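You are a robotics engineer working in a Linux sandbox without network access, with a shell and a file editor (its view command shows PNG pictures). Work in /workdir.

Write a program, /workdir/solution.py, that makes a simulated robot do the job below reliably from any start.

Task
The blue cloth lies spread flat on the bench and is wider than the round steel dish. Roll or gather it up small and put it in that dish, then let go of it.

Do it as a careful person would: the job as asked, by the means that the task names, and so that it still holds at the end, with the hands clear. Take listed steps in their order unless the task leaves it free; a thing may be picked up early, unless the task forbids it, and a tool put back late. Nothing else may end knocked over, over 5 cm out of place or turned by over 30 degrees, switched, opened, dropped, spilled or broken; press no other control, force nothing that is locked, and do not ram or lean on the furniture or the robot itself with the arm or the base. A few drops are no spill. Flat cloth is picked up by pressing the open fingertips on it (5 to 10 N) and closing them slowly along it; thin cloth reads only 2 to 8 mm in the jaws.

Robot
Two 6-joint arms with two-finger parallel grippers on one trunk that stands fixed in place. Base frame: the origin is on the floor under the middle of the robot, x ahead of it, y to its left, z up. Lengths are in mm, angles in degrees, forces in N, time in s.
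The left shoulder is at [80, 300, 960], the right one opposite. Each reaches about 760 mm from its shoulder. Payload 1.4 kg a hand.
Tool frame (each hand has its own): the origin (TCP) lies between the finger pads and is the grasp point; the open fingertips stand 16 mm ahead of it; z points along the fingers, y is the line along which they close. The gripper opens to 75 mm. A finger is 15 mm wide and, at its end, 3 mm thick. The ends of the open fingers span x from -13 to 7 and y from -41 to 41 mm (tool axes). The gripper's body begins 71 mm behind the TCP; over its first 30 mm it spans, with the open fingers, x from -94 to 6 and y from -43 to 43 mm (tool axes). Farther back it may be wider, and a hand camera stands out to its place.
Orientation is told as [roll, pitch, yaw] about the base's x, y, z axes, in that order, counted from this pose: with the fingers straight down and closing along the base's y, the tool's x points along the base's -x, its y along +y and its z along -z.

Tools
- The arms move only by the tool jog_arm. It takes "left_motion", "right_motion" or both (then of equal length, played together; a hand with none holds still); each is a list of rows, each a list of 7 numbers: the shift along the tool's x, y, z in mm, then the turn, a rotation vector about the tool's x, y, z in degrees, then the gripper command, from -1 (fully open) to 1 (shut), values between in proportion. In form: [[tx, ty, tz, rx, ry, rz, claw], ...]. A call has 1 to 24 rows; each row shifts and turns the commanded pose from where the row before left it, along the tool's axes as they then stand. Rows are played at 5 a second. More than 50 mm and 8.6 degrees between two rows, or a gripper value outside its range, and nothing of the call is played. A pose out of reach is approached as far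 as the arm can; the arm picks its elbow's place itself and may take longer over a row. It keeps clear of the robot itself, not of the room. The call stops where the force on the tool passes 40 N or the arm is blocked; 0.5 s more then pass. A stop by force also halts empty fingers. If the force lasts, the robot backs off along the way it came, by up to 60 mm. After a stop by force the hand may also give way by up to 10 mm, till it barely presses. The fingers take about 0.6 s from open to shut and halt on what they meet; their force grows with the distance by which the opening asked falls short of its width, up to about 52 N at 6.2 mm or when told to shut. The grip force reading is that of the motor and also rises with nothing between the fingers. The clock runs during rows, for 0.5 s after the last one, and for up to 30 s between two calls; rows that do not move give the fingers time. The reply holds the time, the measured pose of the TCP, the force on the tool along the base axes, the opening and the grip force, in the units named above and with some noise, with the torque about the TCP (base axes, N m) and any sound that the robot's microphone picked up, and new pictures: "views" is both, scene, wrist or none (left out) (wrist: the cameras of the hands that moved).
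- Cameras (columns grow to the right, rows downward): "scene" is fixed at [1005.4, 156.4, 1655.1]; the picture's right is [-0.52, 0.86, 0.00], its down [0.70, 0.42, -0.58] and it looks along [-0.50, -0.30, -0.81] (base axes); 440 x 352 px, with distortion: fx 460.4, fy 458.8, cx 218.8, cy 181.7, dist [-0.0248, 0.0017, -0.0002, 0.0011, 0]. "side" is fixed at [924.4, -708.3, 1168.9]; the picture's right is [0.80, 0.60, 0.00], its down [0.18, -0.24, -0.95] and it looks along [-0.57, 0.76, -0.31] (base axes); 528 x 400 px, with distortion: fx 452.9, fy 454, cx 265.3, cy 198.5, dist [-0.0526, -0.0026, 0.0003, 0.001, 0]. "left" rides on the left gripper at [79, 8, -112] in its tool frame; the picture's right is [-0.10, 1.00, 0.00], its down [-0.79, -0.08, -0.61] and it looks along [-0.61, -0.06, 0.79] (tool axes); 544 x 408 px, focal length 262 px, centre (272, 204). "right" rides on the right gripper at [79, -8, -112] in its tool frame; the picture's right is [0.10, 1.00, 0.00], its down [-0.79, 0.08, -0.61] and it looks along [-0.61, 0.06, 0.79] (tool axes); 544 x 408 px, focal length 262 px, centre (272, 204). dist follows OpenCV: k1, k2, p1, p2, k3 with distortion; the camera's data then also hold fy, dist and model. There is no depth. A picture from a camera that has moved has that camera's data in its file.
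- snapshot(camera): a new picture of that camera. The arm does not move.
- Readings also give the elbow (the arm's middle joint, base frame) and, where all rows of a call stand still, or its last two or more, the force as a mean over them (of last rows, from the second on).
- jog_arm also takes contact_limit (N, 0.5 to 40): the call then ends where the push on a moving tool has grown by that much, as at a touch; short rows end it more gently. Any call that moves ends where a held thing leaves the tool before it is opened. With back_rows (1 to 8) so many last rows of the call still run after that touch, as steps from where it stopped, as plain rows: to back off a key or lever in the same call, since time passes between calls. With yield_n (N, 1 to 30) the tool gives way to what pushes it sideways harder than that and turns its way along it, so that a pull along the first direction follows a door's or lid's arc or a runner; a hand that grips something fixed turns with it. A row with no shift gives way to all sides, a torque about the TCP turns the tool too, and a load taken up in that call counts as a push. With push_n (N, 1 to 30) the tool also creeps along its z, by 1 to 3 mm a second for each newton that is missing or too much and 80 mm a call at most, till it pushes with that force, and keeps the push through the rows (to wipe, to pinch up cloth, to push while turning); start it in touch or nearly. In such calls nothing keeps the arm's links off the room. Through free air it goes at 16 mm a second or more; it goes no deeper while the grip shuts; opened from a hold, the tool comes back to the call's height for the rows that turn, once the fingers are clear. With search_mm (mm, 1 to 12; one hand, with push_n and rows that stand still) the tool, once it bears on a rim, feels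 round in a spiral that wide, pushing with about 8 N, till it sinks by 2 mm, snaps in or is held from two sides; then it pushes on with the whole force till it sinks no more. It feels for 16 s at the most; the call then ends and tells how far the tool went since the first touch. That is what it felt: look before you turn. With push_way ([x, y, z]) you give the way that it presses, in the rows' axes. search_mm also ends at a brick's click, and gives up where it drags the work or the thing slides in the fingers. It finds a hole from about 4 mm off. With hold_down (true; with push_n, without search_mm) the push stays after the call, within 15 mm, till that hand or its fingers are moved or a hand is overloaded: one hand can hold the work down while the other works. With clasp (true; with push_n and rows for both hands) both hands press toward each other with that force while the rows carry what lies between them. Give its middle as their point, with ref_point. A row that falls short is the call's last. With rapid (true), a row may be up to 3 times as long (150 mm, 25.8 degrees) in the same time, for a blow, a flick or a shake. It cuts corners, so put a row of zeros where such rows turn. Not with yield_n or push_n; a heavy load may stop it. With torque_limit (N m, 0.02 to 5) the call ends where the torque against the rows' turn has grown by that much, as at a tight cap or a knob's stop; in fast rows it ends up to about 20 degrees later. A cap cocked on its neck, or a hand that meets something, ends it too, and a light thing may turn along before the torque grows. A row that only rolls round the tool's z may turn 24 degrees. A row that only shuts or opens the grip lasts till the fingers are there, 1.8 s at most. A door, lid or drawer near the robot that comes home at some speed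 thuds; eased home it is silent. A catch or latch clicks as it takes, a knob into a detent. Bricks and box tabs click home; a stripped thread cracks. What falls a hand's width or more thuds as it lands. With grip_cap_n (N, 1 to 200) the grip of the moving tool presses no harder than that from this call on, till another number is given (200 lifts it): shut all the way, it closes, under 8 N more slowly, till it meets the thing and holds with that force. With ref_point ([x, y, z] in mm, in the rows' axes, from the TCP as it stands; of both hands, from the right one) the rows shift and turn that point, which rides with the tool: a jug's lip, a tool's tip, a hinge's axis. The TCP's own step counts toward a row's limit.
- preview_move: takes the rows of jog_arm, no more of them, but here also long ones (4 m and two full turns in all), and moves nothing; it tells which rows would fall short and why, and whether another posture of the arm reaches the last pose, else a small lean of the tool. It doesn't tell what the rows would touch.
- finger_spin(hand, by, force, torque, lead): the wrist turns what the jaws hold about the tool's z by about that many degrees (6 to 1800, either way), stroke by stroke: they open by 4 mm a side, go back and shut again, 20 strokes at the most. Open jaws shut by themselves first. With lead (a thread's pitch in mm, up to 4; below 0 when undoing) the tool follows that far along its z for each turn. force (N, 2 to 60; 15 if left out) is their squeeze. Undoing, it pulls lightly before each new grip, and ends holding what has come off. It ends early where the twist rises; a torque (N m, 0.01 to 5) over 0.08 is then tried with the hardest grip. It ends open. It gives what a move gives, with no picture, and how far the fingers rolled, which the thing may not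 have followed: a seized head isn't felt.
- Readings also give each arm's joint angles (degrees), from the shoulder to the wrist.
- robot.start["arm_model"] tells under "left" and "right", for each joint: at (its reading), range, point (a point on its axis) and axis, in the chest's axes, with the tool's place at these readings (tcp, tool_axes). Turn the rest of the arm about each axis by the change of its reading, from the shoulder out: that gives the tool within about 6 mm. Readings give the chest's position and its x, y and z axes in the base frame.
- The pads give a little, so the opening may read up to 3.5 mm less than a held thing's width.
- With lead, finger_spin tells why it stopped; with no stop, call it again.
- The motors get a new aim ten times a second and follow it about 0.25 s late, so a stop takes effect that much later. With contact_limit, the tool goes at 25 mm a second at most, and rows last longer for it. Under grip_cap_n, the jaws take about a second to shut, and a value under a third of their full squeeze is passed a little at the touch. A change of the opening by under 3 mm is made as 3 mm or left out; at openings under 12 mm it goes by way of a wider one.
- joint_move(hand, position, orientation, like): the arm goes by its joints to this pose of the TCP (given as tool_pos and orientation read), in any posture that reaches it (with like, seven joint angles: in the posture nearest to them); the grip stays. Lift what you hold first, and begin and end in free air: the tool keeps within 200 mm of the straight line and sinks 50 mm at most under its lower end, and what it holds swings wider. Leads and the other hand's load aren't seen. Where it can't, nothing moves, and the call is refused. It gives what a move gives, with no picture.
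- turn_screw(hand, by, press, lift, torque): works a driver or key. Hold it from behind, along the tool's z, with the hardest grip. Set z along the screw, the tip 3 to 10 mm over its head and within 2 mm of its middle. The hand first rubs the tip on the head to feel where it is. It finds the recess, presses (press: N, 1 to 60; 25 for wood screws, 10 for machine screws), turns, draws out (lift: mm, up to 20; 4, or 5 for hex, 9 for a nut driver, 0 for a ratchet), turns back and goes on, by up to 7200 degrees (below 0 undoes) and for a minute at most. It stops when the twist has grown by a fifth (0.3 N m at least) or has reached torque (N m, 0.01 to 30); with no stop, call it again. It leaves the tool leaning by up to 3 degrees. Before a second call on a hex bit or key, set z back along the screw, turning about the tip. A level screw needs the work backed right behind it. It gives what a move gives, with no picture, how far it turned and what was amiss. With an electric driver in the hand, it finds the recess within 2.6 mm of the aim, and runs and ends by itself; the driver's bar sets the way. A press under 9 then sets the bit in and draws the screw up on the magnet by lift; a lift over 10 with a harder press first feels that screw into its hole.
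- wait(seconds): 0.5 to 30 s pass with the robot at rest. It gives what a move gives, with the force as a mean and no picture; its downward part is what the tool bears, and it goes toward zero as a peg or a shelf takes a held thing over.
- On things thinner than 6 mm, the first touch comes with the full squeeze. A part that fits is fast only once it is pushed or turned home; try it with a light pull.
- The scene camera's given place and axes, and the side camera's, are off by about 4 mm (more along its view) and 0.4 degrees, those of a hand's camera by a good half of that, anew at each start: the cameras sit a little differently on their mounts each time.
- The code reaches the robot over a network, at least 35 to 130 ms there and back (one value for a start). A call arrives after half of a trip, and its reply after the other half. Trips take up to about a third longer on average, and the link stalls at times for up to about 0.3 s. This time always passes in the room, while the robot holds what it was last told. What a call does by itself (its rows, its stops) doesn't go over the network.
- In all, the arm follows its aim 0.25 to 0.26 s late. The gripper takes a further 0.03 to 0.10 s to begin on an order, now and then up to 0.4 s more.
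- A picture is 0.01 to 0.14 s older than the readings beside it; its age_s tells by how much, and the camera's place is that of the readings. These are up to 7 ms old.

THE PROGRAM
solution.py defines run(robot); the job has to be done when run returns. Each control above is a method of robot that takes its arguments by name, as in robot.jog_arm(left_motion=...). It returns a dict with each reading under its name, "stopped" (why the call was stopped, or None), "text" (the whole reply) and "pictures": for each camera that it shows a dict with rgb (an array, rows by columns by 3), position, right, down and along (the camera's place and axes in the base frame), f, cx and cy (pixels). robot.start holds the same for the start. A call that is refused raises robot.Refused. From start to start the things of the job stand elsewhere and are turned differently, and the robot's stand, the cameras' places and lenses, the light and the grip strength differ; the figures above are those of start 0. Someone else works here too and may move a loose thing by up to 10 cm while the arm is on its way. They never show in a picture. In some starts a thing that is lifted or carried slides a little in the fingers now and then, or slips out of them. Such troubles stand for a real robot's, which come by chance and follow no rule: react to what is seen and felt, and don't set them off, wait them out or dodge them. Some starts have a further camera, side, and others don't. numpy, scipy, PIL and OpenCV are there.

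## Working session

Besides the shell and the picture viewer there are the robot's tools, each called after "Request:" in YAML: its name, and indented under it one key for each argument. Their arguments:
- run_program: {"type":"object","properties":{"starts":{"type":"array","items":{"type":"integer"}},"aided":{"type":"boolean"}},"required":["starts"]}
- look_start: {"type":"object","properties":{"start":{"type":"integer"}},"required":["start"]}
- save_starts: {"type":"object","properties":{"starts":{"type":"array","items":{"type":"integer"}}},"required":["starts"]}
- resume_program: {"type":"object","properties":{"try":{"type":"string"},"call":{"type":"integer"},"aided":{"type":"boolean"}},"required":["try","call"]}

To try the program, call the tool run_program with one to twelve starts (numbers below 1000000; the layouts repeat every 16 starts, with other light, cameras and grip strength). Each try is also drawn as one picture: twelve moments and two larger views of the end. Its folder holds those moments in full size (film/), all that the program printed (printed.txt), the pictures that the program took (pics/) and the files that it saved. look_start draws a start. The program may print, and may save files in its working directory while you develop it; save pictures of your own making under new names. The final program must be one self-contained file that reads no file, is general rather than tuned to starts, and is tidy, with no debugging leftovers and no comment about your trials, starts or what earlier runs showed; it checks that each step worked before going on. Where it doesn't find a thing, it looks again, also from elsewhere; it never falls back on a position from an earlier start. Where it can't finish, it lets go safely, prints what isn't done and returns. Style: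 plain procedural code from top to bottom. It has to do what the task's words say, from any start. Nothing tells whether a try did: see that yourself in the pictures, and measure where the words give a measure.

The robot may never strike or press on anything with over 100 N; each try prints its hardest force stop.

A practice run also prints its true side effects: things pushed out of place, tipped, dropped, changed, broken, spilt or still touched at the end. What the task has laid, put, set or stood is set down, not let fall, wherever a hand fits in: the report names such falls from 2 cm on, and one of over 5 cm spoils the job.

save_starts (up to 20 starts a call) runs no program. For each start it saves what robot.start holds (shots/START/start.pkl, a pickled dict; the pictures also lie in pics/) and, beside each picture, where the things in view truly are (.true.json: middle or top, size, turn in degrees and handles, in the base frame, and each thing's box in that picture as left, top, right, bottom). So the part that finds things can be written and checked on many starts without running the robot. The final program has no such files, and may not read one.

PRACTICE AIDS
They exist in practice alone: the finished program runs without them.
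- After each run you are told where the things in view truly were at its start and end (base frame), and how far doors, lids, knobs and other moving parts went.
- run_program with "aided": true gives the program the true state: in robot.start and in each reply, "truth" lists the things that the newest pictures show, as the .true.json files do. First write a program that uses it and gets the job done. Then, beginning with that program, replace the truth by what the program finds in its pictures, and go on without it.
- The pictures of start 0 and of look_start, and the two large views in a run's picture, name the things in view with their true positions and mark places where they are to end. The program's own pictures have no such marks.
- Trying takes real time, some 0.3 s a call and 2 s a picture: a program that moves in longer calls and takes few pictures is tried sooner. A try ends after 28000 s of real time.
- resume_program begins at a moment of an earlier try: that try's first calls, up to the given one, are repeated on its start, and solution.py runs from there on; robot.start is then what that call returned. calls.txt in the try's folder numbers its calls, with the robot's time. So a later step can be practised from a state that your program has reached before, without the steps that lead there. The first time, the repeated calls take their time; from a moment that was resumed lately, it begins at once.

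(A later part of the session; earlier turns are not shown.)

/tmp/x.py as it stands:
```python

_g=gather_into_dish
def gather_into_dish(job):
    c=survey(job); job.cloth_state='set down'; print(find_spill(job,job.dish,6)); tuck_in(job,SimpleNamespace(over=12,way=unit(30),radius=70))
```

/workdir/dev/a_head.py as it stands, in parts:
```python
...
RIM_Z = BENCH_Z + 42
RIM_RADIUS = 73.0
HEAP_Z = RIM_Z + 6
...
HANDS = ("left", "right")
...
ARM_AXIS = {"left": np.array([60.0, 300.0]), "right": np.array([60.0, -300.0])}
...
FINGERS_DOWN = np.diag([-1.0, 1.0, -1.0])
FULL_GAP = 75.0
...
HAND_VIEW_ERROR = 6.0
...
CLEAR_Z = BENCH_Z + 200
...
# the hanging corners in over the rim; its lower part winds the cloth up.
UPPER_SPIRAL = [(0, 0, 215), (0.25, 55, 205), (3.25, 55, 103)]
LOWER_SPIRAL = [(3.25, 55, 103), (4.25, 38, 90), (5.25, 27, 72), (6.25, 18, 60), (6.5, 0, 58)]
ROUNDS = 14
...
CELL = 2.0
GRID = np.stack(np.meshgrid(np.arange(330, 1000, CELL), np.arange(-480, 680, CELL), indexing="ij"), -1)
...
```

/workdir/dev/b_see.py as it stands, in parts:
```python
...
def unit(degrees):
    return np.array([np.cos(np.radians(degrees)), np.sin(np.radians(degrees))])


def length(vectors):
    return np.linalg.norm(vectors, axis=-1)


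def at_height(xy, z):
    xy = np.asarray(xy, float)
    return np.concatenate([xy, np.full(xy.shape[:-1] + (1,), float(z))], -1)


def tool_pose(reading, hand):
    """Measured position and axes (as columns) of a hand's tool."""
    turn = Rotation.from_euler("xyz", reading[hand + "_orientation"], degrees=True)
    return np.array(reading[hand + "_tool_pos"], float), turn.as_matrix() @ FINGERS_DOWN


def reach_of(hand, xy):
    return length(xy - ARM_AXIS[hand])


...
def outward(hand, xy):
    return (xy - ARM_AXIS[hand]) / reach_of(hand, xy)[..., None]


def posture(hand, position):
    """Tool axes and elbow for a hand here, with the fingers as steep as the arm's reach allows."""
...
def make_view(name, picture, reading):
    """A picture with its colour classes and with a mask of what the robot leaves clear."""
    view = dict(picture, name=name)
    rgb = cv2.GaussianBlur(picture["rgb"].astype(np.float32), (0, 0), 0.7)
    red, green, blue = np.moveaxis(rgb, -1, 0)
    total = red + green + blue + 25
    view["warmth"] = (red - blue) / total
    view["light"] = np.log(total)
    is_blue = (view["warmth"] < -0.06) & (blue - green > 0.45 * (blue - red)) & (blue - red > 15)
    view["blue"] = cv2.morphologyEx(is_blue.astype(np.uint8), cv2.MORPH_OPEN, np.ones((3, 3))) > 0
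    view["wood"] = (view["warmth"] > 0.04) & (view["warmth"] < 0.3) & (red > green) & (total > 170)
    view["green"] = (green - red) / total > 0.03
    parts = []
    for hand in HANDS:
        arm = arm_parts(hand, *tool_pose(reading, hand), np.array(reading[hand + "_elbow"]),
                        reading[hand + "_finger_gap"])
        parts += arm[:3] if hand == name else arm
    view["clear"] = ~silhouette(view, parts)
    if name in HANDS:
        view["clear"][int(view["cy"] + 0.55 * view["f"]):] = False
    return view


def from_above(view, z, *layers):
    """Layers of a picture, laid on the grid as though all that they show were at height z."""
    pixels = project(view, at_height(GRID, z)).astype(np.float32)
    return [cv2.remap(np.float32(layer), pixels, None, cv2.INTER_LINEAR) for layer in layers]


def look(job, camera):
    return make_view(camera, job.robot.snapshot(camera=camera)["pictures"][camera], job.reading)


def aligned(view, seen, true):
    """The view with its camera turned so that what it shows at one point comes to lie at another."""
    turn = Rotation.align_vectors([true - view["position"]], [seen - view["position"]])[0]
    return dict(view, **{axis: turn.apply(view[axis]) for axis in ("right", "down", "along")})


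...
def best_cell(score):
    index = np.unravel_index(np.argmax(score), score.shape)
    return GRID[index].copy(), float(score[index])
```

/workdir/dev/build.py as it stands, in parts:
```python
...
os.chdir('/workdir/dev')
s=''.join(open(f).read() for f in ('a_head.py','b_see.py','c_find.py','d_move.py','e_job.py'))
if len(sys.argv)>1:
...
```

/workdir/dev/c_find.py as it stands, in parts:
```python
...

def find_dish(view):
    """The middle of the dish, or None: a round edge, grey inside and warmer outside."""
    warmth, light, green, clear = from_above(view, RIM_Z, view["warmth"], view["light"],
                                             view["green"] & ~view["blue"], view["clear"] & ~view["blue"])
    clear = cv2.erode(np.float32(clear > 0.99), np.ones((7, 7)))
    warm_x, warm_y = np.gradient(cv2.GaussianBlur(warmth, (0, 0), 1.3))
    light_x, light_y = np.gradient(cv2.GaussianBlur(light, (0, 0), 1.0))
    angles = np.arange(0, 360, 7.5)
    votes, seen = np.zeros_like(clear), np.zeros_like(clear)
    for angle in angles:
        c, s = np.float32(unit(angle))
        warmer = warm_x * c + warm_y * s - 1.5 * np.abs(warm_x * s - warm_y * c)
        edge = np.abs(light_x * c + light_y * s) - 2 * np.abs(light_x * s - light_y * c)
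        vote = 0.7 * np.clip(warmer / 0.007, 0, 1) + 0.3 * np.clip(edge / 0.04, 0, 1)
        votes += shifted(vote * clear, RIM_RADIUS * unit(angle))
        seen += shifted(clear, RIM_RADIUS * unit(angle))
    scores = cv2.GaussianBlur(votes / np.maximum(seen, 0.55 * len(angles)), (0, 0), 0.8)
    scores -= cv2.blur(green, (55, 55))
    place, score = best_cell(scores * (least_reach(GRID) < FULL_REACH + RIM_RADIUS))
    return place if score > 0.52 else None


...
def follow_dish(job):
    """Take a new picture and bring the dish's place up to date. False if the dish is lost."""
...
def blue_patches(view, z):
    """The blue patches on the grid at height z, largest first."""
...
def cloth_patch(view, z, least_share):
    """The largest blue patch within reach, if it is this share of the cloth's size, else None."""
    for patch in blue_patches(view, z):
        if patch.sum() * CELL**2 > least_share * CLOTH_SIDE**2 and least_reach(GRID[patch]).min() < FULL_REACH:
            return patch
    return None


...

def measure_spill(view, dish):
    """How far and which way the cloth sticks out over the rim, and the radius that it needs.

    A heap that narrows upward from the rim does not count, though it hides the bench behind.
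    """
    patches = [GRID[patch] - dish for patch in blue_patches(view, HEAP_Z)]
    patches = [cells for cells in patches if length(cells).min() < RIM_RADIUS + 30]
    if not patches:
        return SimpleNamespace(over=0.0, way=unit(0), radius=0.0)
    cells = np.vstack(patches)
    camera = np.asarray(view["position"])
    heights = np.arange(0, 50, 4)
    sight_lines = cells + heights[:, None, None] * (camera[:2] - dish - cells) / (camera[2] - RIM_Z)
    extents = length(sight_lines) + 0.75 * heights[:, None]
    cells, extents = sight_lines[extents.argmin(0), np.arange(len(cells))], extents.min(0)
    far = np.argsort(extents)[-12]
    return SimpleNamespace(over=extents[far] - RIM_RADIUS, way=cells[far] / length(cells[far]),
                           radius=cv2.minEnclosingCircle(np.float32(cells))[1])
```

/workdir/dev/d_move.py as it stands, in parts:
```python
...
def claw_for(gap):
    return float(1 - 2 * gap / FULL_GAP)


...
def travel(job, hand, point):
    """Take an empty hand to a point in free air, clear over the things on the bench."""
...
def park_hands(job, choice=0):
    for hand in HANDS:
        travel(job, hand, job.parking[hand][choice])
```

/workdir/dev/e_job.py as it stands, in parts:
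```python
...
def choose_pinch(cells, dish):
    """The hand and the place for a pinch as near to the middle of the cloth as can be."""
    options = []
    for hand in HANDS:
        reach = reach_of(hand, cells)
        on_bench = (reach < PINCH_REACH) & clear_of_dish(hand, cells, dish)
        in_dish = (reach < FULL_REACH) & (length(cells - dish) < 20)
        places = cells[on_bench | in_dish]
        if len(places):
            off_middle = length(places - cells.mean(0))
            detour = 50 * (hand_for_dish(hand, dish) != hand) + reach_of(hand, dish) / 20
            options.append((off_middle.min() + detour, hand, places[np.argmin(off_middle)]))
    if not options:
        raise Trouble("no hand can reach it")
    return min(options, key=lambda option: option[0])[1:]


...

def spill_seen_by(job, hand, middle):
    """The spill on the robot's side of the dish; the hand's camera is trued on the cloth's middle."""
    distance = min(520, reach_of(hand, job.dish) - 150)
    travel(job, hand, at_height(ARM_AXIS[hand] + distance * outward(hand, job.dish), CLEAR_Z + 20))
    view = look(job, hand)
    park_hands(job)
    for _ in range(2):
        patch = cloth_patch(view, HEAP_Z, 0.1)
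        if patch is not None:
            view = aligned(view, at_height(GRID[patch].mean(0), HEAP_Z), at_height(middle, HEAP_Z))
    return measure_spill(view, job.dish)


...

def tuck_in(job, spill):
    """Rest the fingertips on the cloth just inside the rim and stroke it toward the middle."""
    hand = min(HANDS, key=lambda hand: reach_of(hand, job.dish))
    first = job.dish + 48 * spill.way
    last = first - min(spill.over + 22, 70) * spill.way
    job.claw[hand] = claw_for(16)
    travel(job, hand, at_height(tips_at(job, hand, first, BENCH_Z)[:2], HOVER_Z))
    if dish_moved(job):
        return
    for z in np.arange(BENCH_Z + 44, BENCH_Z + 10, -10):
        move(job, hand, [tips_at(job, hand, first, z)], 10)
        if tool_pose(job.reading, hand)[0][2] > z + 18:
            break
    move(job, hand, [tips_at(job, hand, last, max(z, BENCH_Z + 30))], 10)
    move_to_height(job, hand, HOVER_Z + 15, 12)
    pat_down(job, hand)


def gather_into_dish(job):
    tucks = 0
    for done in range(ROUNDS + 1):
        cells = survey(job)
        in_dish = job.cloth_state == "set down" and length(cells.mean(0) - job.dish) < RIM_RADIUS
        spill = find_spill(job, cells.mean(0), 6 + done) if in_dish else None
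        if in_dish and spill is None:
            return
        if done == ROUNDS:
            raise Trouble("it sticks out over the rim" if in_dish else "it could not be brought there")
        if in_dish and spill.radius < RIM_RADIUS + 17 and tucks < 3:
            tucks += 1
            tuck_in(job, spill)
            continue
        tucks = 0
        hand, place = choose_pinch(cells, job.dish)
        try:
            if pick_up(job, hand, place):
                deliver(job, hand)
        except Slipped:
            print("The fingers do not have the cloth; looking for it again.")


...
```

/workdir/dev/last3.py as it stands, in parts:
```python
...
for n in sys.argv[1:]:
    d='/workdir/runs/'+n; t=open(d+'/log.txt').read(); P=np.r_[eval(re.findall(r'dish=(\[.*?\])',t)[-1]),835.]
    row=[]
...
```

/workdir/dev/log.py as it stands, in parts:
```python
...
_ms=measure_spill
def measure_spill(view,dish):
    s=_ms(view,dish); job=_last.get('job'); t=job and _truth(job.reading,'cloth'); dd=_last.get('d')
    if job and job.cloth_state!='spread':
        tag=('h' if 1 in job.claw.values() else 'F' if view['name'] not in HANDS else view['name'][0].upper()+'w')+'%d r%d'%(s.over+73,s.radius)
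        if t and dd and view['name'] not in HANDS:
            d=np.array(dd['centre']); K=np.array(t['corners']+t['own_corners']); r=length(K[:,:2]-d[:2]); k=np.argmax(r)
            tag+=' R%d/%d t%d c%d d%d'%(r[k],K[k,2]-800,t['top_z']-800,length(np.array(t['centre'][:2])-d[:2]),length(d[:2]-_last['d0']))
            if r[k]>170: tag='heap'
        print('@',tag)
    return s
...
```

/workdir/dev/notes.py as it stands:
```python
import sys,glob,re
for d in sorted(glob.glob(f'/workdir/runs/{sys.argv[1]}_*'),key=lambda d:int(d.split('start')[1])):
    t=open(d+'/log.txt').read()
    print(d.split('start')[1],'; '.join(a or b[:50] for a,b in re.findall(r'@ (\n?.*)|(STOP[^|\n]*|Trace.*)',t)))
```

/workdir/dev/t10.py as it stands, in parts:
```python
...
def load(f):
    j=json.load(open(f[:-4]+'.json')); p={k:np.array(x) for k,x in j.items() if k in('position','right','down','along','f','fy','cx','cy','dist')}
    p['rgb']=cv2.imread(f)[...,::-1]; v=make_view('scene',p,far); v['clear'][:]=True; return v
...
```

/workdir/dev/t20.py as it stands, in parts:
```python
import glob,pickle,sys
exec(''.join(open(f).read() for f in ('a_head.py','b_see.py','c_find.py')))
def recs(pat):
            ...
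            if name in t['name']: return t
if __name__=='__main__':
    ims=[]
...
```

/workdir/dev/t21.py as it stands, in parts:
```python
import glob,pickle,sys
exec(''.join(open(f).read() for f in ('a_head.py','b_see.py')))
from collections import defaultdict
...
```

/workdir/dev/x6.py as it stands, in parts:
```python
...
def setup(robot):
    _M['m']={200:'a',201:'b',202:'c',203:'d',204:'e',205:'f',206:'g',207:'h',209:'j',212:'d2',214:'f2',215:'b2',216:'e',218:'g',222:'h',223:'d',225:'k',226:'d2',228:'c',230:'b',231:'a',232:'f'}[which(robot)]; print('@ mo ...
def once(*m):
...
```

View /workdir/m.png

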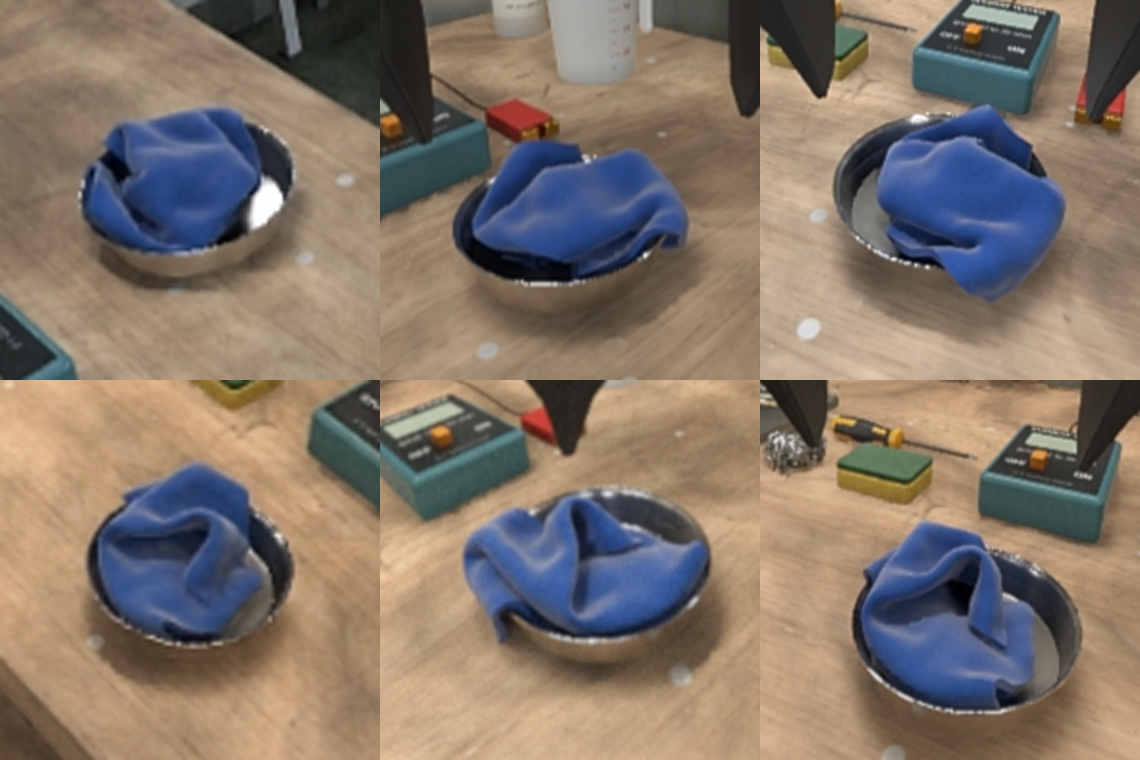

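```bash
cd /workdir/dev && python3 - <<'EOF'
c=open('c_find.py').read()
c=c.replace('''def find_dish(view):
    """The middle of the dish, or None: a round edge, grey inside and warmer outside."""
    warmth, light, green, clear = from_above(view, RIM_Z, view["warmth"], view["light"],
                                             view["green"] & ~view["blue"], view["clear"] & ~view["blue"])
''','''def rim_scores(view):
    """For each cell, how plainly the picture shows a rim round it: an edge, grey inside and warmer outside."""
    warmth, light, clear = from_above(view, RIM_Z, view["warmth"], view["light"], view["clear"] & ~view["blue"])
''')
c=c.replace('''    scores = cv2.GaussianBlur(votes / np.maximum(seen, 0.55 * len(angles)), (0, 0), 0.8)
    scores -= cv2.blur(green, (55, 55))
''','''    return cv2.GaussianBlur(votes / np.maximum(seen, 0.55 * len(angles)), (0, 0), 0.8)


def find_dish(view):
    """The middle of the dish, or None."""
    green, = from_above(view, RIM_Z, view["green"] & ~view["blue"])
    scores = rim_scores(view) - cv2.blur(green, (55, 55))
''')
open('c_find.py','w').write(c)
EOF
cat > t23.py <<'EOF'
import glob,pickle,sys,json,re
exec(''.join(open(f).read() for f in ('a_head.py','b_see.py','c_find.py')))
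def handview(f,h):
    j=json.load(open(f[:-4]+'.json')); v={k:np.array(x) for k,x in j.items() if k in('position','right','down','along','f','fy','cx','cy','dist')}; v['rgb']=cv2.imread(f)[...,::-1]
    s=1 if h=='left' else -1
    C=np.array([[-.1*s,1,0],[-.79,-.08*s,-.61],[-.61,-.06*s,.79]]); A=Rotation.align_vectors([v['right'],v['down'],v['along']],C)[0].as_matrix(); p=v['position']-A@[79,8*s,-112]
    r={}
    for k in HANDS:
        P=p if k==h else at_height(ARM_AXIS[k]+[300,0],960); ax,el=posture(k,P)
        r.update({k+'_tool_pos':P,k+'_orientation':Rotation.from_matrix((A if k==h else ax)@FINGERS_DOWN).as_euler('xyz',degrees=True),k+'_elbow':el,k+'_finger_gap':75})
    return make_view(h,v,r),p
def cases(*pats):
    for pat in pats:
        for d in sorted(glob.glob(f'/workdir/runs/{pat}*')):
            L=open(d+'/log.txt').read().split('\n')
            for h in HANDS:
                vs=[x for x in (handview(f,h) for f in sorted(glob.glob(f'{d}/pics/*_{h}.png'))[1:])]
                used=set()
                for i,l in enumerate(L):
                    m=re.match(r'  %s t.*, 1020\] at (\[.*?\]).* r (.*) own (.*) dish (\[.*\])'%h[0],l)
                    if not m: continue
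                    ks=[k for k in range(len(vs)) if length(vs[k][1]-eval(m[1]))<8 and k not in used]
                    if not ks: continue
                    used.add(ks[0]); before='\n'.join(L[:i])
                    dish=np.array(eval(re.findall(r'dish=(\[.*?\])',before)[-1]),float); mid=np.array(eval(re.findall(r'find_crumpled.*cells\((\[.*?\])',before)[-1]),float)
                    yield d[14:17]+'/'+d[-3:]+h[0],vs[ks[0]][0],dish,mid,max((m[2]+' '+m[3]).split(),key=lambda s:int(s.split('/')[0]))
if __name__=='__main__':
    ims=[]; out=[]
    for n,v,dish,mid,R in cases(*sys.argv[1:]):
        for _ in range(2): v=aligned(v,at_height(GRID[cloth_patch(v,HEAP_Z,0.1)].mean(0),HEAP_Z),at_height(mid,HEAP_Z))
        s0=measure_spill(v,dish); tot=0
        for _ in range(2):
            p,sc=best_cell(rim_scores(v)*(length(GRID-dish)<30)); v=aligned(v,at_height(p,RIM_Z),at_height(dish,RIM_Z)); tot=tot+p-dish
        sp=measure_spill(v,dish); out.append('%s true %6s cen %3d rim %3d sc %.2f sh %2d'%(n,R,s0.over+73,sp.over+73,sc,length(tot)))
        im=np.dstack(from_above(v,RIM_Z,*np.moveaxis(v['rgb'],-1,0)))[...,::-1].astype(np.uint8); i,j=((dish-GRID[0,0])/CELL); im=cv2.getRectSubPix(im,(121,121),(float(j),float(i)))
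        for a in range(0,360,12): cv2.circle(im,tuple(np.int32(np.round(60+36.5*unit(a)))),0,(0,0,255),1)
        cv2.putText(im,n[4:],(3,12),0,.4,(0,255,255),1); ims.append(im)
    for i in range(0,len(out),2): print(' | '.join(out[i:i+2]))
    while len(ims)%12: ims.append(ims[0]*0)
    cv2.imwrite('/workdir/m.png',np.vstack([np.hstack(ims[i:i+12]) for i in range(0,len(ims),12)]))
EOF
python3 -W ignore t23.py 013 015 017
```

```text
013/309l true 82/853 cen  85 rim  86 sc 0.72 sh 20 | 013/309r true 82/853 cen  77 rim  71 sc 0.63 sh 11
013/312l true 84/860 cen  91 rim  80 sc 0.26 sh 14 | 013/312r true 84/860 cen  78 rim  79 sc 0.75 sh  4
013/316l true 90/851 cen  89 rim  96 sc 0.50 sh  7 | 013/316r true 90/851 cen  79 rim  80 sc 0.40 sh  2
013/317l true 98/824 cen  92 rim  97 sc 0.79 sh 13 | 013/317l true 89/844 cen  95 rim  87 sc 0.48 sh 18
013/317l true 72/849 cen  77 rim  77 sc 0.66 sh 13 | 013/317r true 98/824 cen 108 rim 109 sc 0.80 sh  4
013/317r true 89/844 cen  91 rim  81 sc 0.62 sh 14 | 013/317r true 72/849 cen  77 rim  79 sc 0.57 sh 12
013/318l true 91/840 cen  86 rim  80 sc 0.36 sh  6 | 013/318r true 91/840 cen  90 rim  84 sc 0.75 sh  6
013/319l true 65/845 cen  74 rim  74 sc 0.90 sh 18 | 013/319r true 65/845 cen  75 rim  77 sc 0.70 sh 16
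013/320l true 100/836 cen  94 rim 113 sc 0.45 sh 32 | 013/320l true 78/853 cen  78 rim  84 sc 0.48 sh 11
013/320l true 89/851 cen  90 rim 104 sc 0.28 sh 27 | 013/320l true 87/854 cen  79 rim  79 sc 0.40 sh 10
013/320l true 69/846 cen  81 rim  78 sc 0.46 sh 13 | 013/320r true 100/836 cen  86 rim  96 sc 0.79 sh 22
013/320r true 78/853 cen  75 rim  79 sc 0.61 sh 10 | 013/320r true 89/851 cen  92 rim  92 sc 0.53 sh 15
013/320r true 87/854 cen  82 rim  84 sc 0.64 sh  8 | 013/320r true 69/846 cen  77 rim  77 sc 0.75 sh 14
013/323l true 83/869 cen  82 rim  96 sc 0.43 sh 17 | 013/323r true 83/869 cen  88 rim  88 sc 0.53 sh  0
013/325l true 68/845 cen  74 rim  78 sc 0.52 sh  8 | 013/325r true 68/845 cen  73 rim  80 sc 0.48 sh  6
013/328l true 72/850 cen  70 rim  76 sc 0.57 sh  8 | 013/328r true 72/850 cen  76 rim  72 sc 0.41 sh  8
013/330l true 69/849 cen  70 rim  69 sc 0.57 sh  4 | 013/330r true 69/849 cen  74 rim  75 sc 0.64 sh  2
013/332l true 90/809 cen  80 rim  82 sc 0.63 sh  6 | 013/332r true 90/809 cen  94 rim 103 sc 0.90 sh 16
015/208l true 76/851 cen  74 rim  74 sc 0.39 sh  4 | 015/208r true 76/851 cen  75 rim  75 sc 0.33 sh  4
015/211l true 72/856 cen  76 rim  81 sc 0.39 sh  8 | 015/211r true 72/856 cen  81 rim  80 sc 0.53 sh  8
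015/336l true 69/851 cen  80 rim  84 sc 0.51 sh 16 | 015/336r true 69/851 cen  76 rim  75 sc 0.37 sh 12
015/337l true 72/854 cen  73 rim  81 sc 0.56 sh  7 | 015/337r true 72/854 cen  71 rim  83 sc 0.33 sh 21
015/338l true 66/839 cen  68 rim  75 sc 0.90 sh 14 | 015/338r true 66/839 cen  68 rim  72 sc 0.88 sh 12
015/339l true 70/844 cen  82 rim  86 sc 0.60 sh 17 | 015/339r true 70/844 cen  81 rim  93 sc 0.57 sh 16
015/340l true 78/869 cen  77 rim  81 sc 0.41 sh  5 | 015/340l true 75/856 cen  82 rim  89 sc 0.41 sh 17
015/340r true 78/869 cen  87 rim  85 sc 0.49 sh  6 | 015/340r true 75/856 cen  76 rim  80 sc 0.66 sh 10
015/341l true 80/850 cen  74 rim  72 sc 0.41 sh  4 | 015/341r true 80/850 cen  84 rim  78 sc 0.54 sh  6
015/345l true 72/851 cen  77 rim  71 sc 0.52 sh  6 | 015/345r true 72/851 cen  72 rim  69 sc 0.60 sh  4
015/347l true 81/858 cen  80 rim  72 sc 0.60 sh 12 | 015/347r true 81/858 cen  80 rim  80 sc 0.70 sh  2
015/349l true 76/850 cen  70 rim  71 sc 0.43 sh  4 | 015/349r true 76/850 cen  82 rim  82 sc 0.75 sh  2
015/351l true 71/849 cen  76 rim  74 sc 0.55 sh  2 | 015/351r true 71/849 cen  78 rim  84 sc 0.76 sh 12
017/200l true 81/850 cen  76 rim  76 sc 0.55 sh  7 | 017/200r true 81/850 cen  84 rim  87 sc 0.32 sh  4
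017/201l true 78/859 cen  74 rim  80 sc 0.55 sh  8 | 017/201r true 78/859 cen  83 rim  90 sc 0.50 sh  8
017/202l true 93/815 cen  91 rim  98 sc 0.74 sh 14 | 017/202l true 82/838 cen  81 rim  92 sc 0.38 sh 12
017/202r true 82/838 cen  87 rim  97 sc 0.65 sh 16 | 017/203l true 67/854 cen  70 rim  68 sc 0.88 sh 10
017/203r true 67/854 cen  69 rim  72 sc 0.74 sh 12 | 017/204l true 67/838 cen  70 rim  88 sc 0.57 sh 27
017/204r true 67/838 cen  72 rim  73 sc 0.54 sh 10 | 017/205l true 68/840 cen  71 rim  81 sc 0.82 sh 25
017/205r true 68/840 cen  69 rim  74 sc 0.91 sh 20 | 017/206l true 72/852 cen  79 rim  74 sc 0.41 sh  6
017/206r true 72/852 cen  74 rim  76 sc 0.54 sh 10 | 017/207l true 70/856 cen  67 rim  69 sc 0.88 sh 14
017/207r true 70/856 cen  75 rim  79 sc 0.43 sh 18 | 017/212l true 68/844 cen  74 rim  74 sc 0.60 sh 11
017/212r true 68/844 cen  79 rim  72 sc 0.44 sh 12 | 017/214l true 68/839 cen  70 rim  72 sc 0.51 sh 10
017/214r true 68/839 cen  81 rim  81 sc 0.39 sh  4 | 017/215l true 96/844 cen  83 rim  94 sc 0.53 sh 10
017/215r true 96/844 cen  77 rim  81 sc 0.62 sh 11
```

View /workdir/m.png

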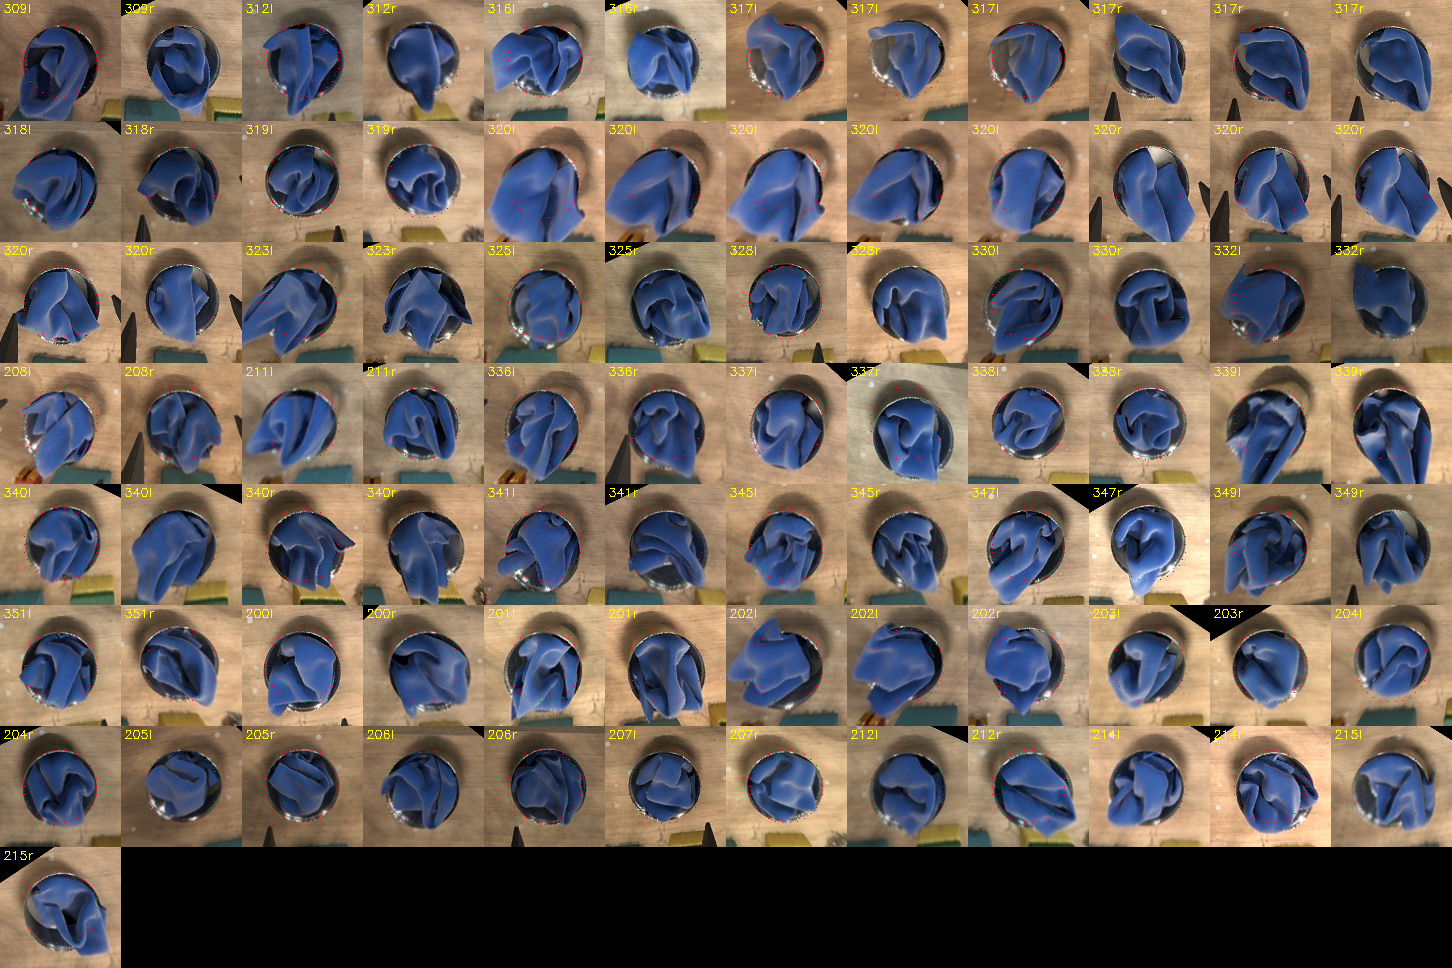

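```bash
cd /workdir/dev && python3 - <<'EOF'
c=open('c_find.py').read()
old=c[c.index('def measure_spill'):]
c=c.replace(old,'''def measure_spill(view, dish, depth=np.inf):
    """How far and which way the cloth sticks out over the rim, and the radius that it needs.

    A heap that narrows upward from the rim does not count, though it hides the bench behind.
    Nor does cloth that appears more than depth behind the middle of the dish.
    """
    to_camera = view["position"] - at_height(dish, HEAP_Z)
    patches = [GRID[patch] - dish for patch in blue_patches(view, HEAP_Z)]
    cells = np.vstack([np.zeros((0, 2))] + [cells for cells in patches if length(cells).min() < RIM_RADIUS + 30])
    cells = cells[cells @ to_camera[:2] > -depth * length(to_camera[:2])]
    if len(cells) < 50:
        return SimpleNamespace(over=0.0, way=unit(0), radius=0.0)
    heights = np.arange(0, 50, 4)
    sight_lines = cells + heights[:, None, None] * (to_camera[:2] - cells) / to_camera[2]
    extents = length(sight_lines) + 0.75 * heights[:, None]
    cells, extents = sight_lines[extents.argmin(0), np.arange(len(cells))], extents.min(0)
    far = np.argsort(extents)[-12]
    return SimpleNamespace(over=extents[far] - RIM_RADIUS, way=cells[far] / length(cells[far]),
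                           radius=cv2.minEnclosingCircle(np.float32(cells))[1])


def trued_on_dish(view, dish):
    """A hand's view of the filled dish, corrected roughly by the cloth and then by the rim."""
    for _ in range(2):
        patch = cloth_patch(view, HEAP_Z, 0.1)
        if patch is not None:
            view = aligned(view, at_height(GRID[patch].mean(0), HEAP_Z), at_height(dish, HEAP_Z + 6))
    for _ in range(2):
        seen, score = best_cell(rim_scores(view) * (length(GRID - dish) < 35))
        if score > 0.3:
            view = aligned(view, at_height(seen, RIM_Z), at_height(dish, RIM_Z))
    return view
''')
open('c_find.py','w').write(c)
e=open('e_job.py').read()
old=e[e.index('def spill_seen_by'):e.index('def tuck_in')]
e=e.replace(old,'''def spill_seen_by(job, hand):
    """The spill on that side of the dish which faces this hand's arm."""
    distance = min(520, reach_of(hand, job.dish) - 150)
    travel(job, hand, at_height(ARM_AXIS[hand] + distance * outward(hand, job.dish), CLEAR_Z + 20))
    view = look(job, hand)
    park_hands(job)
    return measure_spill(trued_on_dish(view, job.dish), job.dish, depth=40)


def find_spill(job, allowed):
    """Look at the filled dish from all sides. The first spill of more than is allowed, or None."""
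    if measure_spill(job.view, job.dish).over <= allowed:
        for hand in HANDS:
            spill = spill_seen_by(job, hand)
            if spill.over > allowed + HAND_VIEW_ERROR:
                return spill
        follow_dish(job)
    spill = measure_spill(job.view, job.dish)
    return spill if spill.over > allowed else None


''').replace("find_spill(job, cells.mean(0), 6 + done)","find_spill(job, 7 + done / 2)")
open('e_job.py','w').write(e)
d=open('d_move.py').read()
d=d.replace('''    for hand in HANDS:
        travel(job, hand, job.parking''','''    for hand in HANDS:
        job.claw[hand] = claw_for(FULL_GAP)
        travel(job, hand, job.parking''')
open('d_move.py','w').write(d)
a=open('a_head.py').read()
a=a.replace("UPPER_SPIRAL = [(0, 0, 215), (0.25, 55, 205), (3.25, 55, 103)]","UPPER_SPIRAL = [(0, 0, 260), (0.25, 55, 260), (5.25, 55, 103)]")
a=a.replace("[(3.25, 55, 103), (4.25, 38, 90), (5.25, 27, 72), (6.25, 18, 60), (6.5, 0, 58)]","[(5.25, 55, 103), (6.25, 38, 90), (7.25, 27, 72), (8.25, 18, 60), (8.5, 0, 58)]")
open('a_head.py','w').write(a)
l=open('log.py').read()
l=l.replace("def measure_spill(view,dish):\n    s=_ms(view,dish)","def measure_spill(view,dish,**kw):\n    s=_ms(view,dish,**kw)")
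open('log.py','w').write(l)
x=open('x6.py').read()
x=x.replace("216:'e',218:'g',222:'h'","216:'j',218:'k',222:'h'")
open('x6.py','w').write(x)
EOF
cat > t24.py <<'EOF'
exec(open('t23.py').read().split("if __name__")[0])
o=[(int(measure_spill(trued_on_dish(v,dish),dish,depth=40).over+73),R,n) for n,v,dish,mid,R in cases(*sys.argv[1:])]
print('; '.join('%d %s %s'%x for x in sorted(o,reverse=True)[:36]))
EOF
python3 -W ignore t24.py 013 015 017; ls ../shots | sort -n | tail -42 | tr '\n' ' '; python3 build.py /tmp/x.py log.py >/dev/null; sed -i 's/find_spill(job,job.dish,6)/find_spill(job,6)/' /tmp/x.py; python3 build.py /tmp/x.py log.py && python3 -W ignore mock.py 9; python3 build.py x6.py log.py && python3 -W ignore mock.py 201 && grep -c Traceback /tmp/mk/log.txt
```

```text
110 98/824 013/317r; 105 100/836 013/320l; 103 90/809 013/332r; 100 98/824 013/317l; 98 93/815 017/202l; 98 82/838 017/202r; 96 90/851 013/316l; 94 96/844 017/215l; 88 89/844 013/317l; 88 83/869 013/323r; 88 75/856 015/340l; 87 67/838 017/204l; 85 87/854 013/320r; 85 78/869 015/340l; 83 91/840 013/318r; 83 84/860 013/312l; 83 83/869 013/323l; 83 82/838 017/202l; 83 78/869 015/340r; 82 90/809 013/332l; 81 89/851 013/320l; 81 81/850 017/200r; 80 90/851 013/316r; 80 89/844 013/317r; 80 78/853 013/320l; 80 72/851 015/345r; 80 70/856 017/207r; 79 72/856 015/211r; 78 91/840 013/318l; 78 84/860 013/312r; 78 81/858 015/347r; 78 68/840 017/205l; 77 81/850 017/200l; 77 80/850 015/341r; 77 78/859 017/201l; 77 72/854 015/337r
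177 193 200 201 202 203 204 205 206 207 208 210 211 212 213 214 215 216 217 218 219 220 221 222 223 224 226 227 228 229 230 231 232 233 234 235 236 237 238 239 240 242 The cloth lies gathered in the dish.
* cloth_on_fingers dish=[720, 18] right -> False
0
```

Request:
run_program:
  starts: [201,202,215,216,218,222,223,226,228,230,231,232]
  aided: true

```text
start 201: the program ran to its end; ended at 282 s after 168 calls; force stops 0; side effects: none; picture: runs/018_start201/film.png
truly, at the start (base frame, mm): microfibre cloth middle [674.0, 349.0, 803.0], its own corners [[544.0, 461.0, 803.0], [560.0, 228.0, 804.0], [796.0, 242.0, 803.0], [781.0, 475.0, 803.0]], 100% lying open; steel parts dish middle [718.0, 23.0, 821.0], turned -138.0 degrees
truly, at the end (base frame, mm): microfibre cloth middle [716.0, 30.0, 837.0], its own corners [[671.0, -7.0, 817.0], [671.0, -22.0, 832.0], [740.0, -21.0, 817.0], [708.0, -22.0, 819.0]], 24% lying open; steel parts dish middle [718.0, 23.0, 821.0], turned -138.0 degrees
truly, parts that move: right bench drawer slides from 0 (shut) to 605 (open) mm: 0 at the start, 0 to 0 on the way, 0 at the end; tester switch slides from 0 (shut) to 22 (open) mm: 0 at the start, 0 to 0 on the way, 0 at the end
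The cloth lies gathered in the dish.

start 202: the program ran to its end; ended at 244 s after 153 calls; force stops 0; side effects: none; picture: runs/018_start202/film.png
truly, at the start (base frame, mm): microfibre cloth middle [660.0, 251.0, 803.0], its own corners [[543.0, 376.0, 803.0], [533.0, 142.0, 804.0], [770.0, 131.0, 803.0], [779.0, 364.0, 803.0]], 100% lying open; steel parts dish middle [669.0, -137.0, 821.0], turned 59.0 degrees
truly, at the end (base frame, mm): microfibre cloth middle [674.0, -133.0, 833.0], its own corners [[712.0, -153.0, 821.0], [676.0, -236.0, 837.0], [731.0, -105.0, 868.0], [729.0, -105.0, 841.0]], 30% lying open; steel parts dish middle [669.0, -137.0, 821.0], turned 59.0 degrees
truly, parts that move: tester switch slides from 0 (shut) to 22 (open) mm: 0 at the start, 0 to 0 on the way, 0 at the end; right bench drawer slides from 0 (shut) to 605 (open) mm: 0 at the start, 0 to 0 on the way, 0 at the end
The cloth lies gathered in the dish.

start 215: the program ran to its end; ended at 275 s after 164 calls; force stops 0; side effects: none; picture: runs/018_start215/film.png
truly, at the start (base frame, mm): microfibre cloth middle [604.0, 340.0, 803.0], its own corners [[471.0, 448.0, 803.0], [494.0, 215.0, 804.0], [729.0, 237.0, 803.0], [706.0, 469.0, 803.0]], 100% lying open; steel parts dish middle [635.0, -15.0, 821.0], turned 19.0 degrees; bench steel scourer middle [793.0, 317.0, 818.0]; sponge middle [807.0, 185.0, 816.0]
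truly, at the end (base frame, mm): microfibre cloth middle [638.0, -13.0, 835.0], its own corners [[572.0, -32.0, 833.0], [579.0, -32.0, 834.0], [603.0, -64.0, 819.0], [617.0, -64.0, 817.0]], 22% lying open; steel parts dish middle [635.0, -14.0, 821.0], turned 18.0 degrees
truly, parts that move: right bench drawer slides from 0 (shut) to 605 (open) mm: 0 at the start, 0 to 0 on the way, 0 at the end; tester switch slides from 0 (shut) to 22 (open) mm: 0 at the start, 0 to 0 on the way, 0 at the end
The cloth lies gathered in the dish.

start 216: the program ran to its end; ended at 102 s after 58 calls; force stops 0; side effects: none; picture: runs/018_start216/film.png
truly, at the start (base frame, mm): microfibre cloth middle [603.0, 346.0, 803.0], its own corners [[471.0, 455.0, 803.0], [492.0, 222.0, 804.0], [728.0, 242.0, 803.0], [707.0, 475.0, 803.0]], 100% lying open; steel parts dish middle [621.0, 129.0, 821.0], turned -148.0 degrees
truly, at the end (base frame, mm): microfibre cloth middle [611.0, 133.0, 837.0], its own corners [[549.0, 116.0, 853.0], [599.0, 63.0, 853.0], [659.0, 142.0, 818.0], [650.0, 150.0, 817.0]], 23% lying open; steel parts dish middle [621.0, 129.0, 821.0], turned -148.0 degrees
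truly, parts that move: right bench drawer slides from 0 (shut) to 605 (open) mm: 0 at the start, 0 to 0 on the way, 0 at the end; tester switch slides from 0 (shut) to 22 (open) mm: 0 at the start, 0 to 0 on the way, 0 at the end
The cloth lies gathered in the dish.

start 218: the program ran to its end; ended at 119 s after 66 calls; force stops 0; side effects: none; picture: runs/018_start218/film.png
truly, at the start (base frame, mm): microfibre cloth middle [660.0, 251.0, 803.0], its own corners [[543.0, 376.0, 803.0], [533.0, 142.0, 804.0], [770.0, 131.0, 803.0], [779.0, 364.0, 803.0]], 100% lying open; steel parts dish middle [669.0, -137.0, 821.0], turned 59.0 degrees
truly, at the end (base frame, mm): microfibre cloth middle [670.0, -139.0, 837.0], its own corners [[641.0, -189.0, 817.0], [612.0, -160.0, 831.0], [669.0, -180.0, 827.0], [619.0, -153.0, 817.0]], 21% lying open; steel parts dish middle [669.0, -137.0, 821.0], turned 59.0 degrees
truly, parts that move: tester switch slides from 0 (shut) to 22 (open) mm: 0 at the start, 0 to 0 on the way, 0 at the end; right bench drawer slides from 0 (shut) to 605 (open) mm: 0 at the start, 0 to 0 on the way, 0 at the end
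The cloth lies gathered in the dish.

start 222: the program ran to its end; ended at 132 s after 78 calls; force stops 0; side effects: none; picture: runs/018_start222/film.png
truly, at the start (base frame, mm): microfibre cloth middle [704.0, 223.0, 803.0], its own corners [[591.0, 352.0, 803.0], [574.0, 119.0, 804.0], [810.0, 100.0, 803.0], [827.0, 333.0, 803.0]], 100% lying open; steel parts dish middle [622.0, -75.0, 821.0], turned 24.0 degrees
truly, at the end (base frame, mm): microfibre cloth middle [620.0, -76.0, 837.0], its own corners [[601.0, -136.0, 831.0], [628.0, -134.0, 818.0], [655.0, -117.0, 817.0], [624.0, -10.0, 840.0]], 23% lying open; steel parts dish middle [622.0, -75.0, 821.0], turned 24.0 degrees
truly, parts that move: tester switch slides from 0 (shut) to 22 (open) mm: 0 at the start, 0 to 0 on the way, 0 at the end; right bench drawer slides from 0 (shut) to 605 (open) mm: 0 at the start, 0 to 0 on the way, 0 at the end
The cloth lies gathered in the dish.

start 223: the program ran to its end; ended at 115 s after 65 calls; force stops 0; side effects: none; picture: runs/018_start223/film.png
truly, at the start (base frame, mm): microfibre cloth middle [618.0, 337.0, 803.0], its own corners [[488.0, 448.0, 803.0], [505.0, 215.0, 804.0], [741.0, 231.0, 803.0], [724.0, 464.0, 803.0]], 100% lying open; steel parts dish middle [625.0, 132.0, 821.0], turned 163.0 degrees
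truly, at the end (base frame, mm): microfibre cloth middle [626.0, 125.0, 833.0], its own corners [[591.0, 110.0, 817.0], [606.0, 70.0, 831.0], [632.0, 135.0, 817.0], [590.0, 170.0, 816.0]], 23% lying open; steel parts dish middle [626.0, 131.0, 821.0], turned 162.0 degrees
truly, parts that move: tester switch slides from 0 (shut) to 22 (open) mm: 0 at the start, 0 to 0 on the way, 0 at the end; right bench drawer slides from 0 (shut) to 605 (open) mm: 0 at the start, 0 to 0 on the way, 0 at the end
The cloth lies gathered in the dish.

start 226: the program ran to its end; ended at 114 s after 63 calls; force stops 0; side effects: none; picture: runs/018_start226/film.png
truly, at the start (base frame, mm): microfibre cloth middle [639.0, 238.0, 803.0], its own corners [[520.0, 361.0, 803.0], [515.0, 127.0, 804.0], [752.0, 121.0, 803.0], [756.0, 354.0, 803.0]], 100% lying open; steel parts dish middle [636.0, -20.0, 821.0], turned -17.0 degrees
truly, at the end (base frame, mm): microfibre cloth middle [627.0, -21.0, 833.0], its own corners [[630.0, 27.0, 817.0], [657.0, 9.0, 818.0], [658.0, -75.0, 820.0], [648.0, 10.0, 822.0]], 25% lying open; steel parts dish middle [635.0, -20.0, 821.0], turned -18.0 degrees
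truly, parts that move: right bench drawer slides from 0 (shut) to 605 (open) mm: 0 at the start, 0 to 0 on the way, 0 at the end; tester switch slides from 0 (shut) to 22 (open) mm: 0 at the start, 0 to 0 on the way, 0 at the end
The cloth lies gathered in the dish.

start 228: the program ran to its end; ended at 151 s after 89 calls; force stops 0; side effects: none; picture: runs/018_start228/film.png
truly, at the start (base frame, mm): microfibre cloth middle [660.0, 313.0, 803.0], its own corners [[532.0, 427.0, 803.0], [543.0, 193.0, 804.0], [780.0, 203.0, 803.0], [768.0, 437.0, 803.0]], 100% lying open; steel parts dish middle [696.0, 89.0, 821.0], turned 98.0 degrees
truly, at the end (base frame, mm): microfibre cloth middle [704.0, 92.0, 835.0], its own corners [[724.0, 78.0, 819.0], [715.0, 28.0, 832.0], [736.0, 35.0, 845.0], [730.0, 103.0, 817.0]], 25% lying open; steel parts dish middle [696.0, 89.0, 821.0], turned 98.0 degrees
truly, parts that move: right bench drawer slides from 0 (shut) to 605 (open) mm: 0 at the start, 0 to 0 on the way, 0 at the end; tester switch slides from 0 (shut) to 22 (open) mm: 0 at the start, 0 to 0 on the way, 0 at the end
The cloth lies gathered in the dish.

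start 230: the program ran to its end; ended at 117 s after 63 calls; force stops 0; side effects: none; picture: runs/018_start230/film.png
truly, at the start (base frame, mm): microfibre cloth middle [648.0, 243.0, 803.0], its own corners [[526.0, 363.0, 803.0], [526.0, 129.0, 804.0], [762.0, 128.0, 803.0], [762.0, 362.0, 803.0]], 100% lying open; steel parts dish middle [647.0, 2.0, 821.0], turned 46.0 degrees
truly, at the end (base frame, mm): microfibre cloth middle [650.0, -1.0, 837.0], its own corners [[593.0, -9.0, 817.0], [675.0, -34.0, 817.0], [716.0, -14.0, 860.0], [592.0, 25.0, 819.0]], 23% lying open; steel parts dish middle [647.0, 2.0, 821.0], turned 46.0 degrees
truly, parts that move: right bench drawer slides from 0 (shut) to 605 (open) mm: 0 at the start, 0 to 0 on the way, 0 at the end; tester switch slides from 0 (shut) to 22 (open) mm: 0 at the start, 0 to 0 on the way, 0 at the end
The cloth lies gathered in the dish.

start 231: the program ran to its end; ended at 116 s after 62 calls; force stops 0; side effects: none; picture: runs/018_start231/film.png
truly, at the start (base frame, mm): microfibre cloth middle [604.0, 340.0, 803.0], its own corners [[471.0, 448.0, 803.0], [494.0, 215.0, 804.0], [729.0, 237.0, 803.0], [706.0, 469.0, 803.0]], 100% lying open; steel parts dish middle [635.0, -15.0, 821.0], turned 19.0 degrees
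truly, at the end (base frame, mm): microfibre cloth middle [636.0, -17.0, 838.0], its own corners [[618.0, -52.0, 817.0], [608.0, -74.0, 834.0], [668.0, -24.0, 818.0], [677.0, -37.0, 826.0]], 23% lying open; steel parts dish middle [635.0, -15.0, 821.0], turned 19.0 degrees
truly, parts that move: right bench drawer slides from 0 (shut) to 605 (open) mm: 0 at the start, 0 to 0 on the way, 0 at the end; tester switch slides from 0 (shut) to 22 (open) mm: 0 at the start, 0 to 0 on the way, 0 at the end
The cloth lies gathered in the dish.

start 232: the program ran to its end; ended at 115 s after 56 calls; force stops 0; side effects: none; picture: runs/018_start232/film.png
truly, at the start (base frame, mm): microfibre cloth middle [603.0, 346.0, 803.0], its own corners [[471.0, 455.0, 803.0], [492.0, 222.0, 804.0], [728.0, 242.0, 803.0], [707.0, 475.0, 803.0]], 100% lying open; steel parts dish middle [621.0, 129.0, 821.0], turned -148.0 degrees
truly, at the end (base frame, mm): microfibre cloth middle [622.0, 126.0, 835.0], its own corners [[560.0, 123.0, 818.0], [630.0, 89.0, 817.0], [671.0, 100.0, 816.0], [613.0, 168.0, 817.0]], 25% lying open; steel parts dish middle [621.0, 129.0, 821.0], turned -148.0 degrees
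truly, parts that move: tester switch slides from 0 (shut) to 22 (open) mm: 0 at the start, 0 to 0 on the way, 0 at the end; right bench drawer slides from 0 (shut) to 605 (open) mm: 0 at the start, 0 to 0 on the way, 0 at the end
The cloth lies gathered in the dish.
```

```bash
cd /workdir/dev; python3 notes.py 018 | sed 's/OOR \[[^]]*\]/OOR/g'
```

```text
201 mode b; GO l6; DROP; GO l8; h101 r78 R89/27 t102 c12 d0; h96 r81 R98/75 t113 c17 d0; h96 r81 R102/77 t112 c21 d0; OOR; F102 r88 R94/37 t68 c14 d0; F102 r88 R94/37 t68 c14 d0; TUCK; F104 r89 R91/37 t64 c12 d0; F104 r89 R91/37 t64 c12 d0; TUCK; F106 r89 R90/13 t61 c10 d0; F106 r89 R90/13 t61 c10 d0; TUCK; F107 r89 R89/18 t60 c8 d0; F107 r89 R89/18 t60 c8 d0; GO l11; h83 r75 R82/59 t73 c12 d0; h72 r71 R78/56 t77 c5 d0; OOR; F79 r71 R73/54 t69 c7 d0; Lw76 r70; Rw69 r65; F79 r71 R73/54 t69 c7 d0
202 mode c; GO l7; GO r8; DROP; GO r9; h80 r71 R121/20 t84 c38 d0; h77 r73 R117/20 t85 c33 d0; F79 r76 R116/20 t61 c29 d0; Lw118 r89; TUCK; F87 r81 R110/25 t63 c9 d0; F87 r81 R110/25 t63 c9 d0; TUCK; F78 r72 R102/23 t67 c1 d0; Lw89 r85; TUCK; F78 r72 R99/37 t68 c6 d0; Lw82 r78; Rw88 r84; F78 r72 R99/37 t68 c6 d0
215 mode b2; GO l7; DROP; GO r6; h67 r55 R118/4 t87 c33 d0; F88 r77 R101/20 t82 c34 d0; F88 r77 R101/20 t82 c34 d0; TUCK; F84 r78 R97/21 t82 c16 d1; F84 r78 R97/21 t82 c16 d1; TUCK; F90 r81 R98/31 t77 c9 d1; F90 r81 R98/31 t77 c9 d1; TUCK; F87 r81 R89/48 t74 c12 d1; F87 r81 R89/48 t74 c12 d1; GO r9; h73 r60 R67/54 t84 c4 d1; F74 r68 R68/49 t79 c3 d1; Lw76 r66; Rw76 r67; F74 r67 R68/49 t79 c3 d1
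216 mode j; GO l6; h76 r68 R86/56 t74 c12 d0; F75 r68 R84/57 t76 c10 d0; Lw72 r70; Rw77 r64; F75 r68 R84/57 t76 c10 d0
218 mode k; GO l4; GO r10; h66 r65 R59/36 t89 c2 d0; F72 r66 R67/43 t80 c2 d0; Lw74 r67; Rw76 r62; F71 r66 R67/43 t80 c2 d0
222 mode h; GO l8; h81 r69 R68/47 t79 c10 d0; h79 r68 R66/39 t79 c4 d0; OOR; F77 r68 R72/47 t75 c2 d0; Lw76 r71; Rw79 r68; F77 r68 R72/47 t75 c2 d0
223 mode d; GO l7; DROP; GO l10; h82 r75 R85/51 t97 c13 d1; h72 r71 R70/46 t106 c16 d1; F73 r71 R70/46 t61 c6 d1; Lw70 r67; Rw73 r70; F73 r71 R70/46 t61 c6 d1
226 mode d2; GO l8; DROP; GO r8; h76 r72 R73/53 t75 c22 d1; F75 r71 R66/38 t68 c8 d1; Lw74 r66; Rw74 r64; F75 r71 R66/38 t68 c8 d1
228 mode c; GO l7; DROP; GO l7; h102 r85 R92/37 t79 c18 d0; h92 r79 R87/45 t87 c9 d0; h91 r79 R86/48 t88 c7 d0; F86 r78 R81/56 t70 c3 d0; F86 r78 R81/56 t70 c3 d0; TUCK; F76 r70 R68/42 t70 c8 d0; Lw75 r71; Rw74 r70; F76 r70 R68/42 t70 c8 d0
230 mode b; GO l5; DROP; GO r12; h75 r72 R69/47 t83 c3 d0; OOR; F75 r71 R71/51 t90 c4 d0; Lw75 r71; Rw78 r67; F75 r71 R71/51 t90 c4 d0
231 mode a; GO l4; DROP; GO l8; h77 r75 R71/46 t100 c5 d0; F75 r72 R68/50 t90 c2 d0; Lw70 r68; Rw68 r67; F75 r72 R68/50 t90 c2 d0
232 mode f; GO l6; MOVED; h72 r68 R68/51 t74 c5 d0; F73 r69 R72/51 t68 c3 d0; Lw74 r69; Rw80 r72; F73 r69 R72/51 t68 c3 d0
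```

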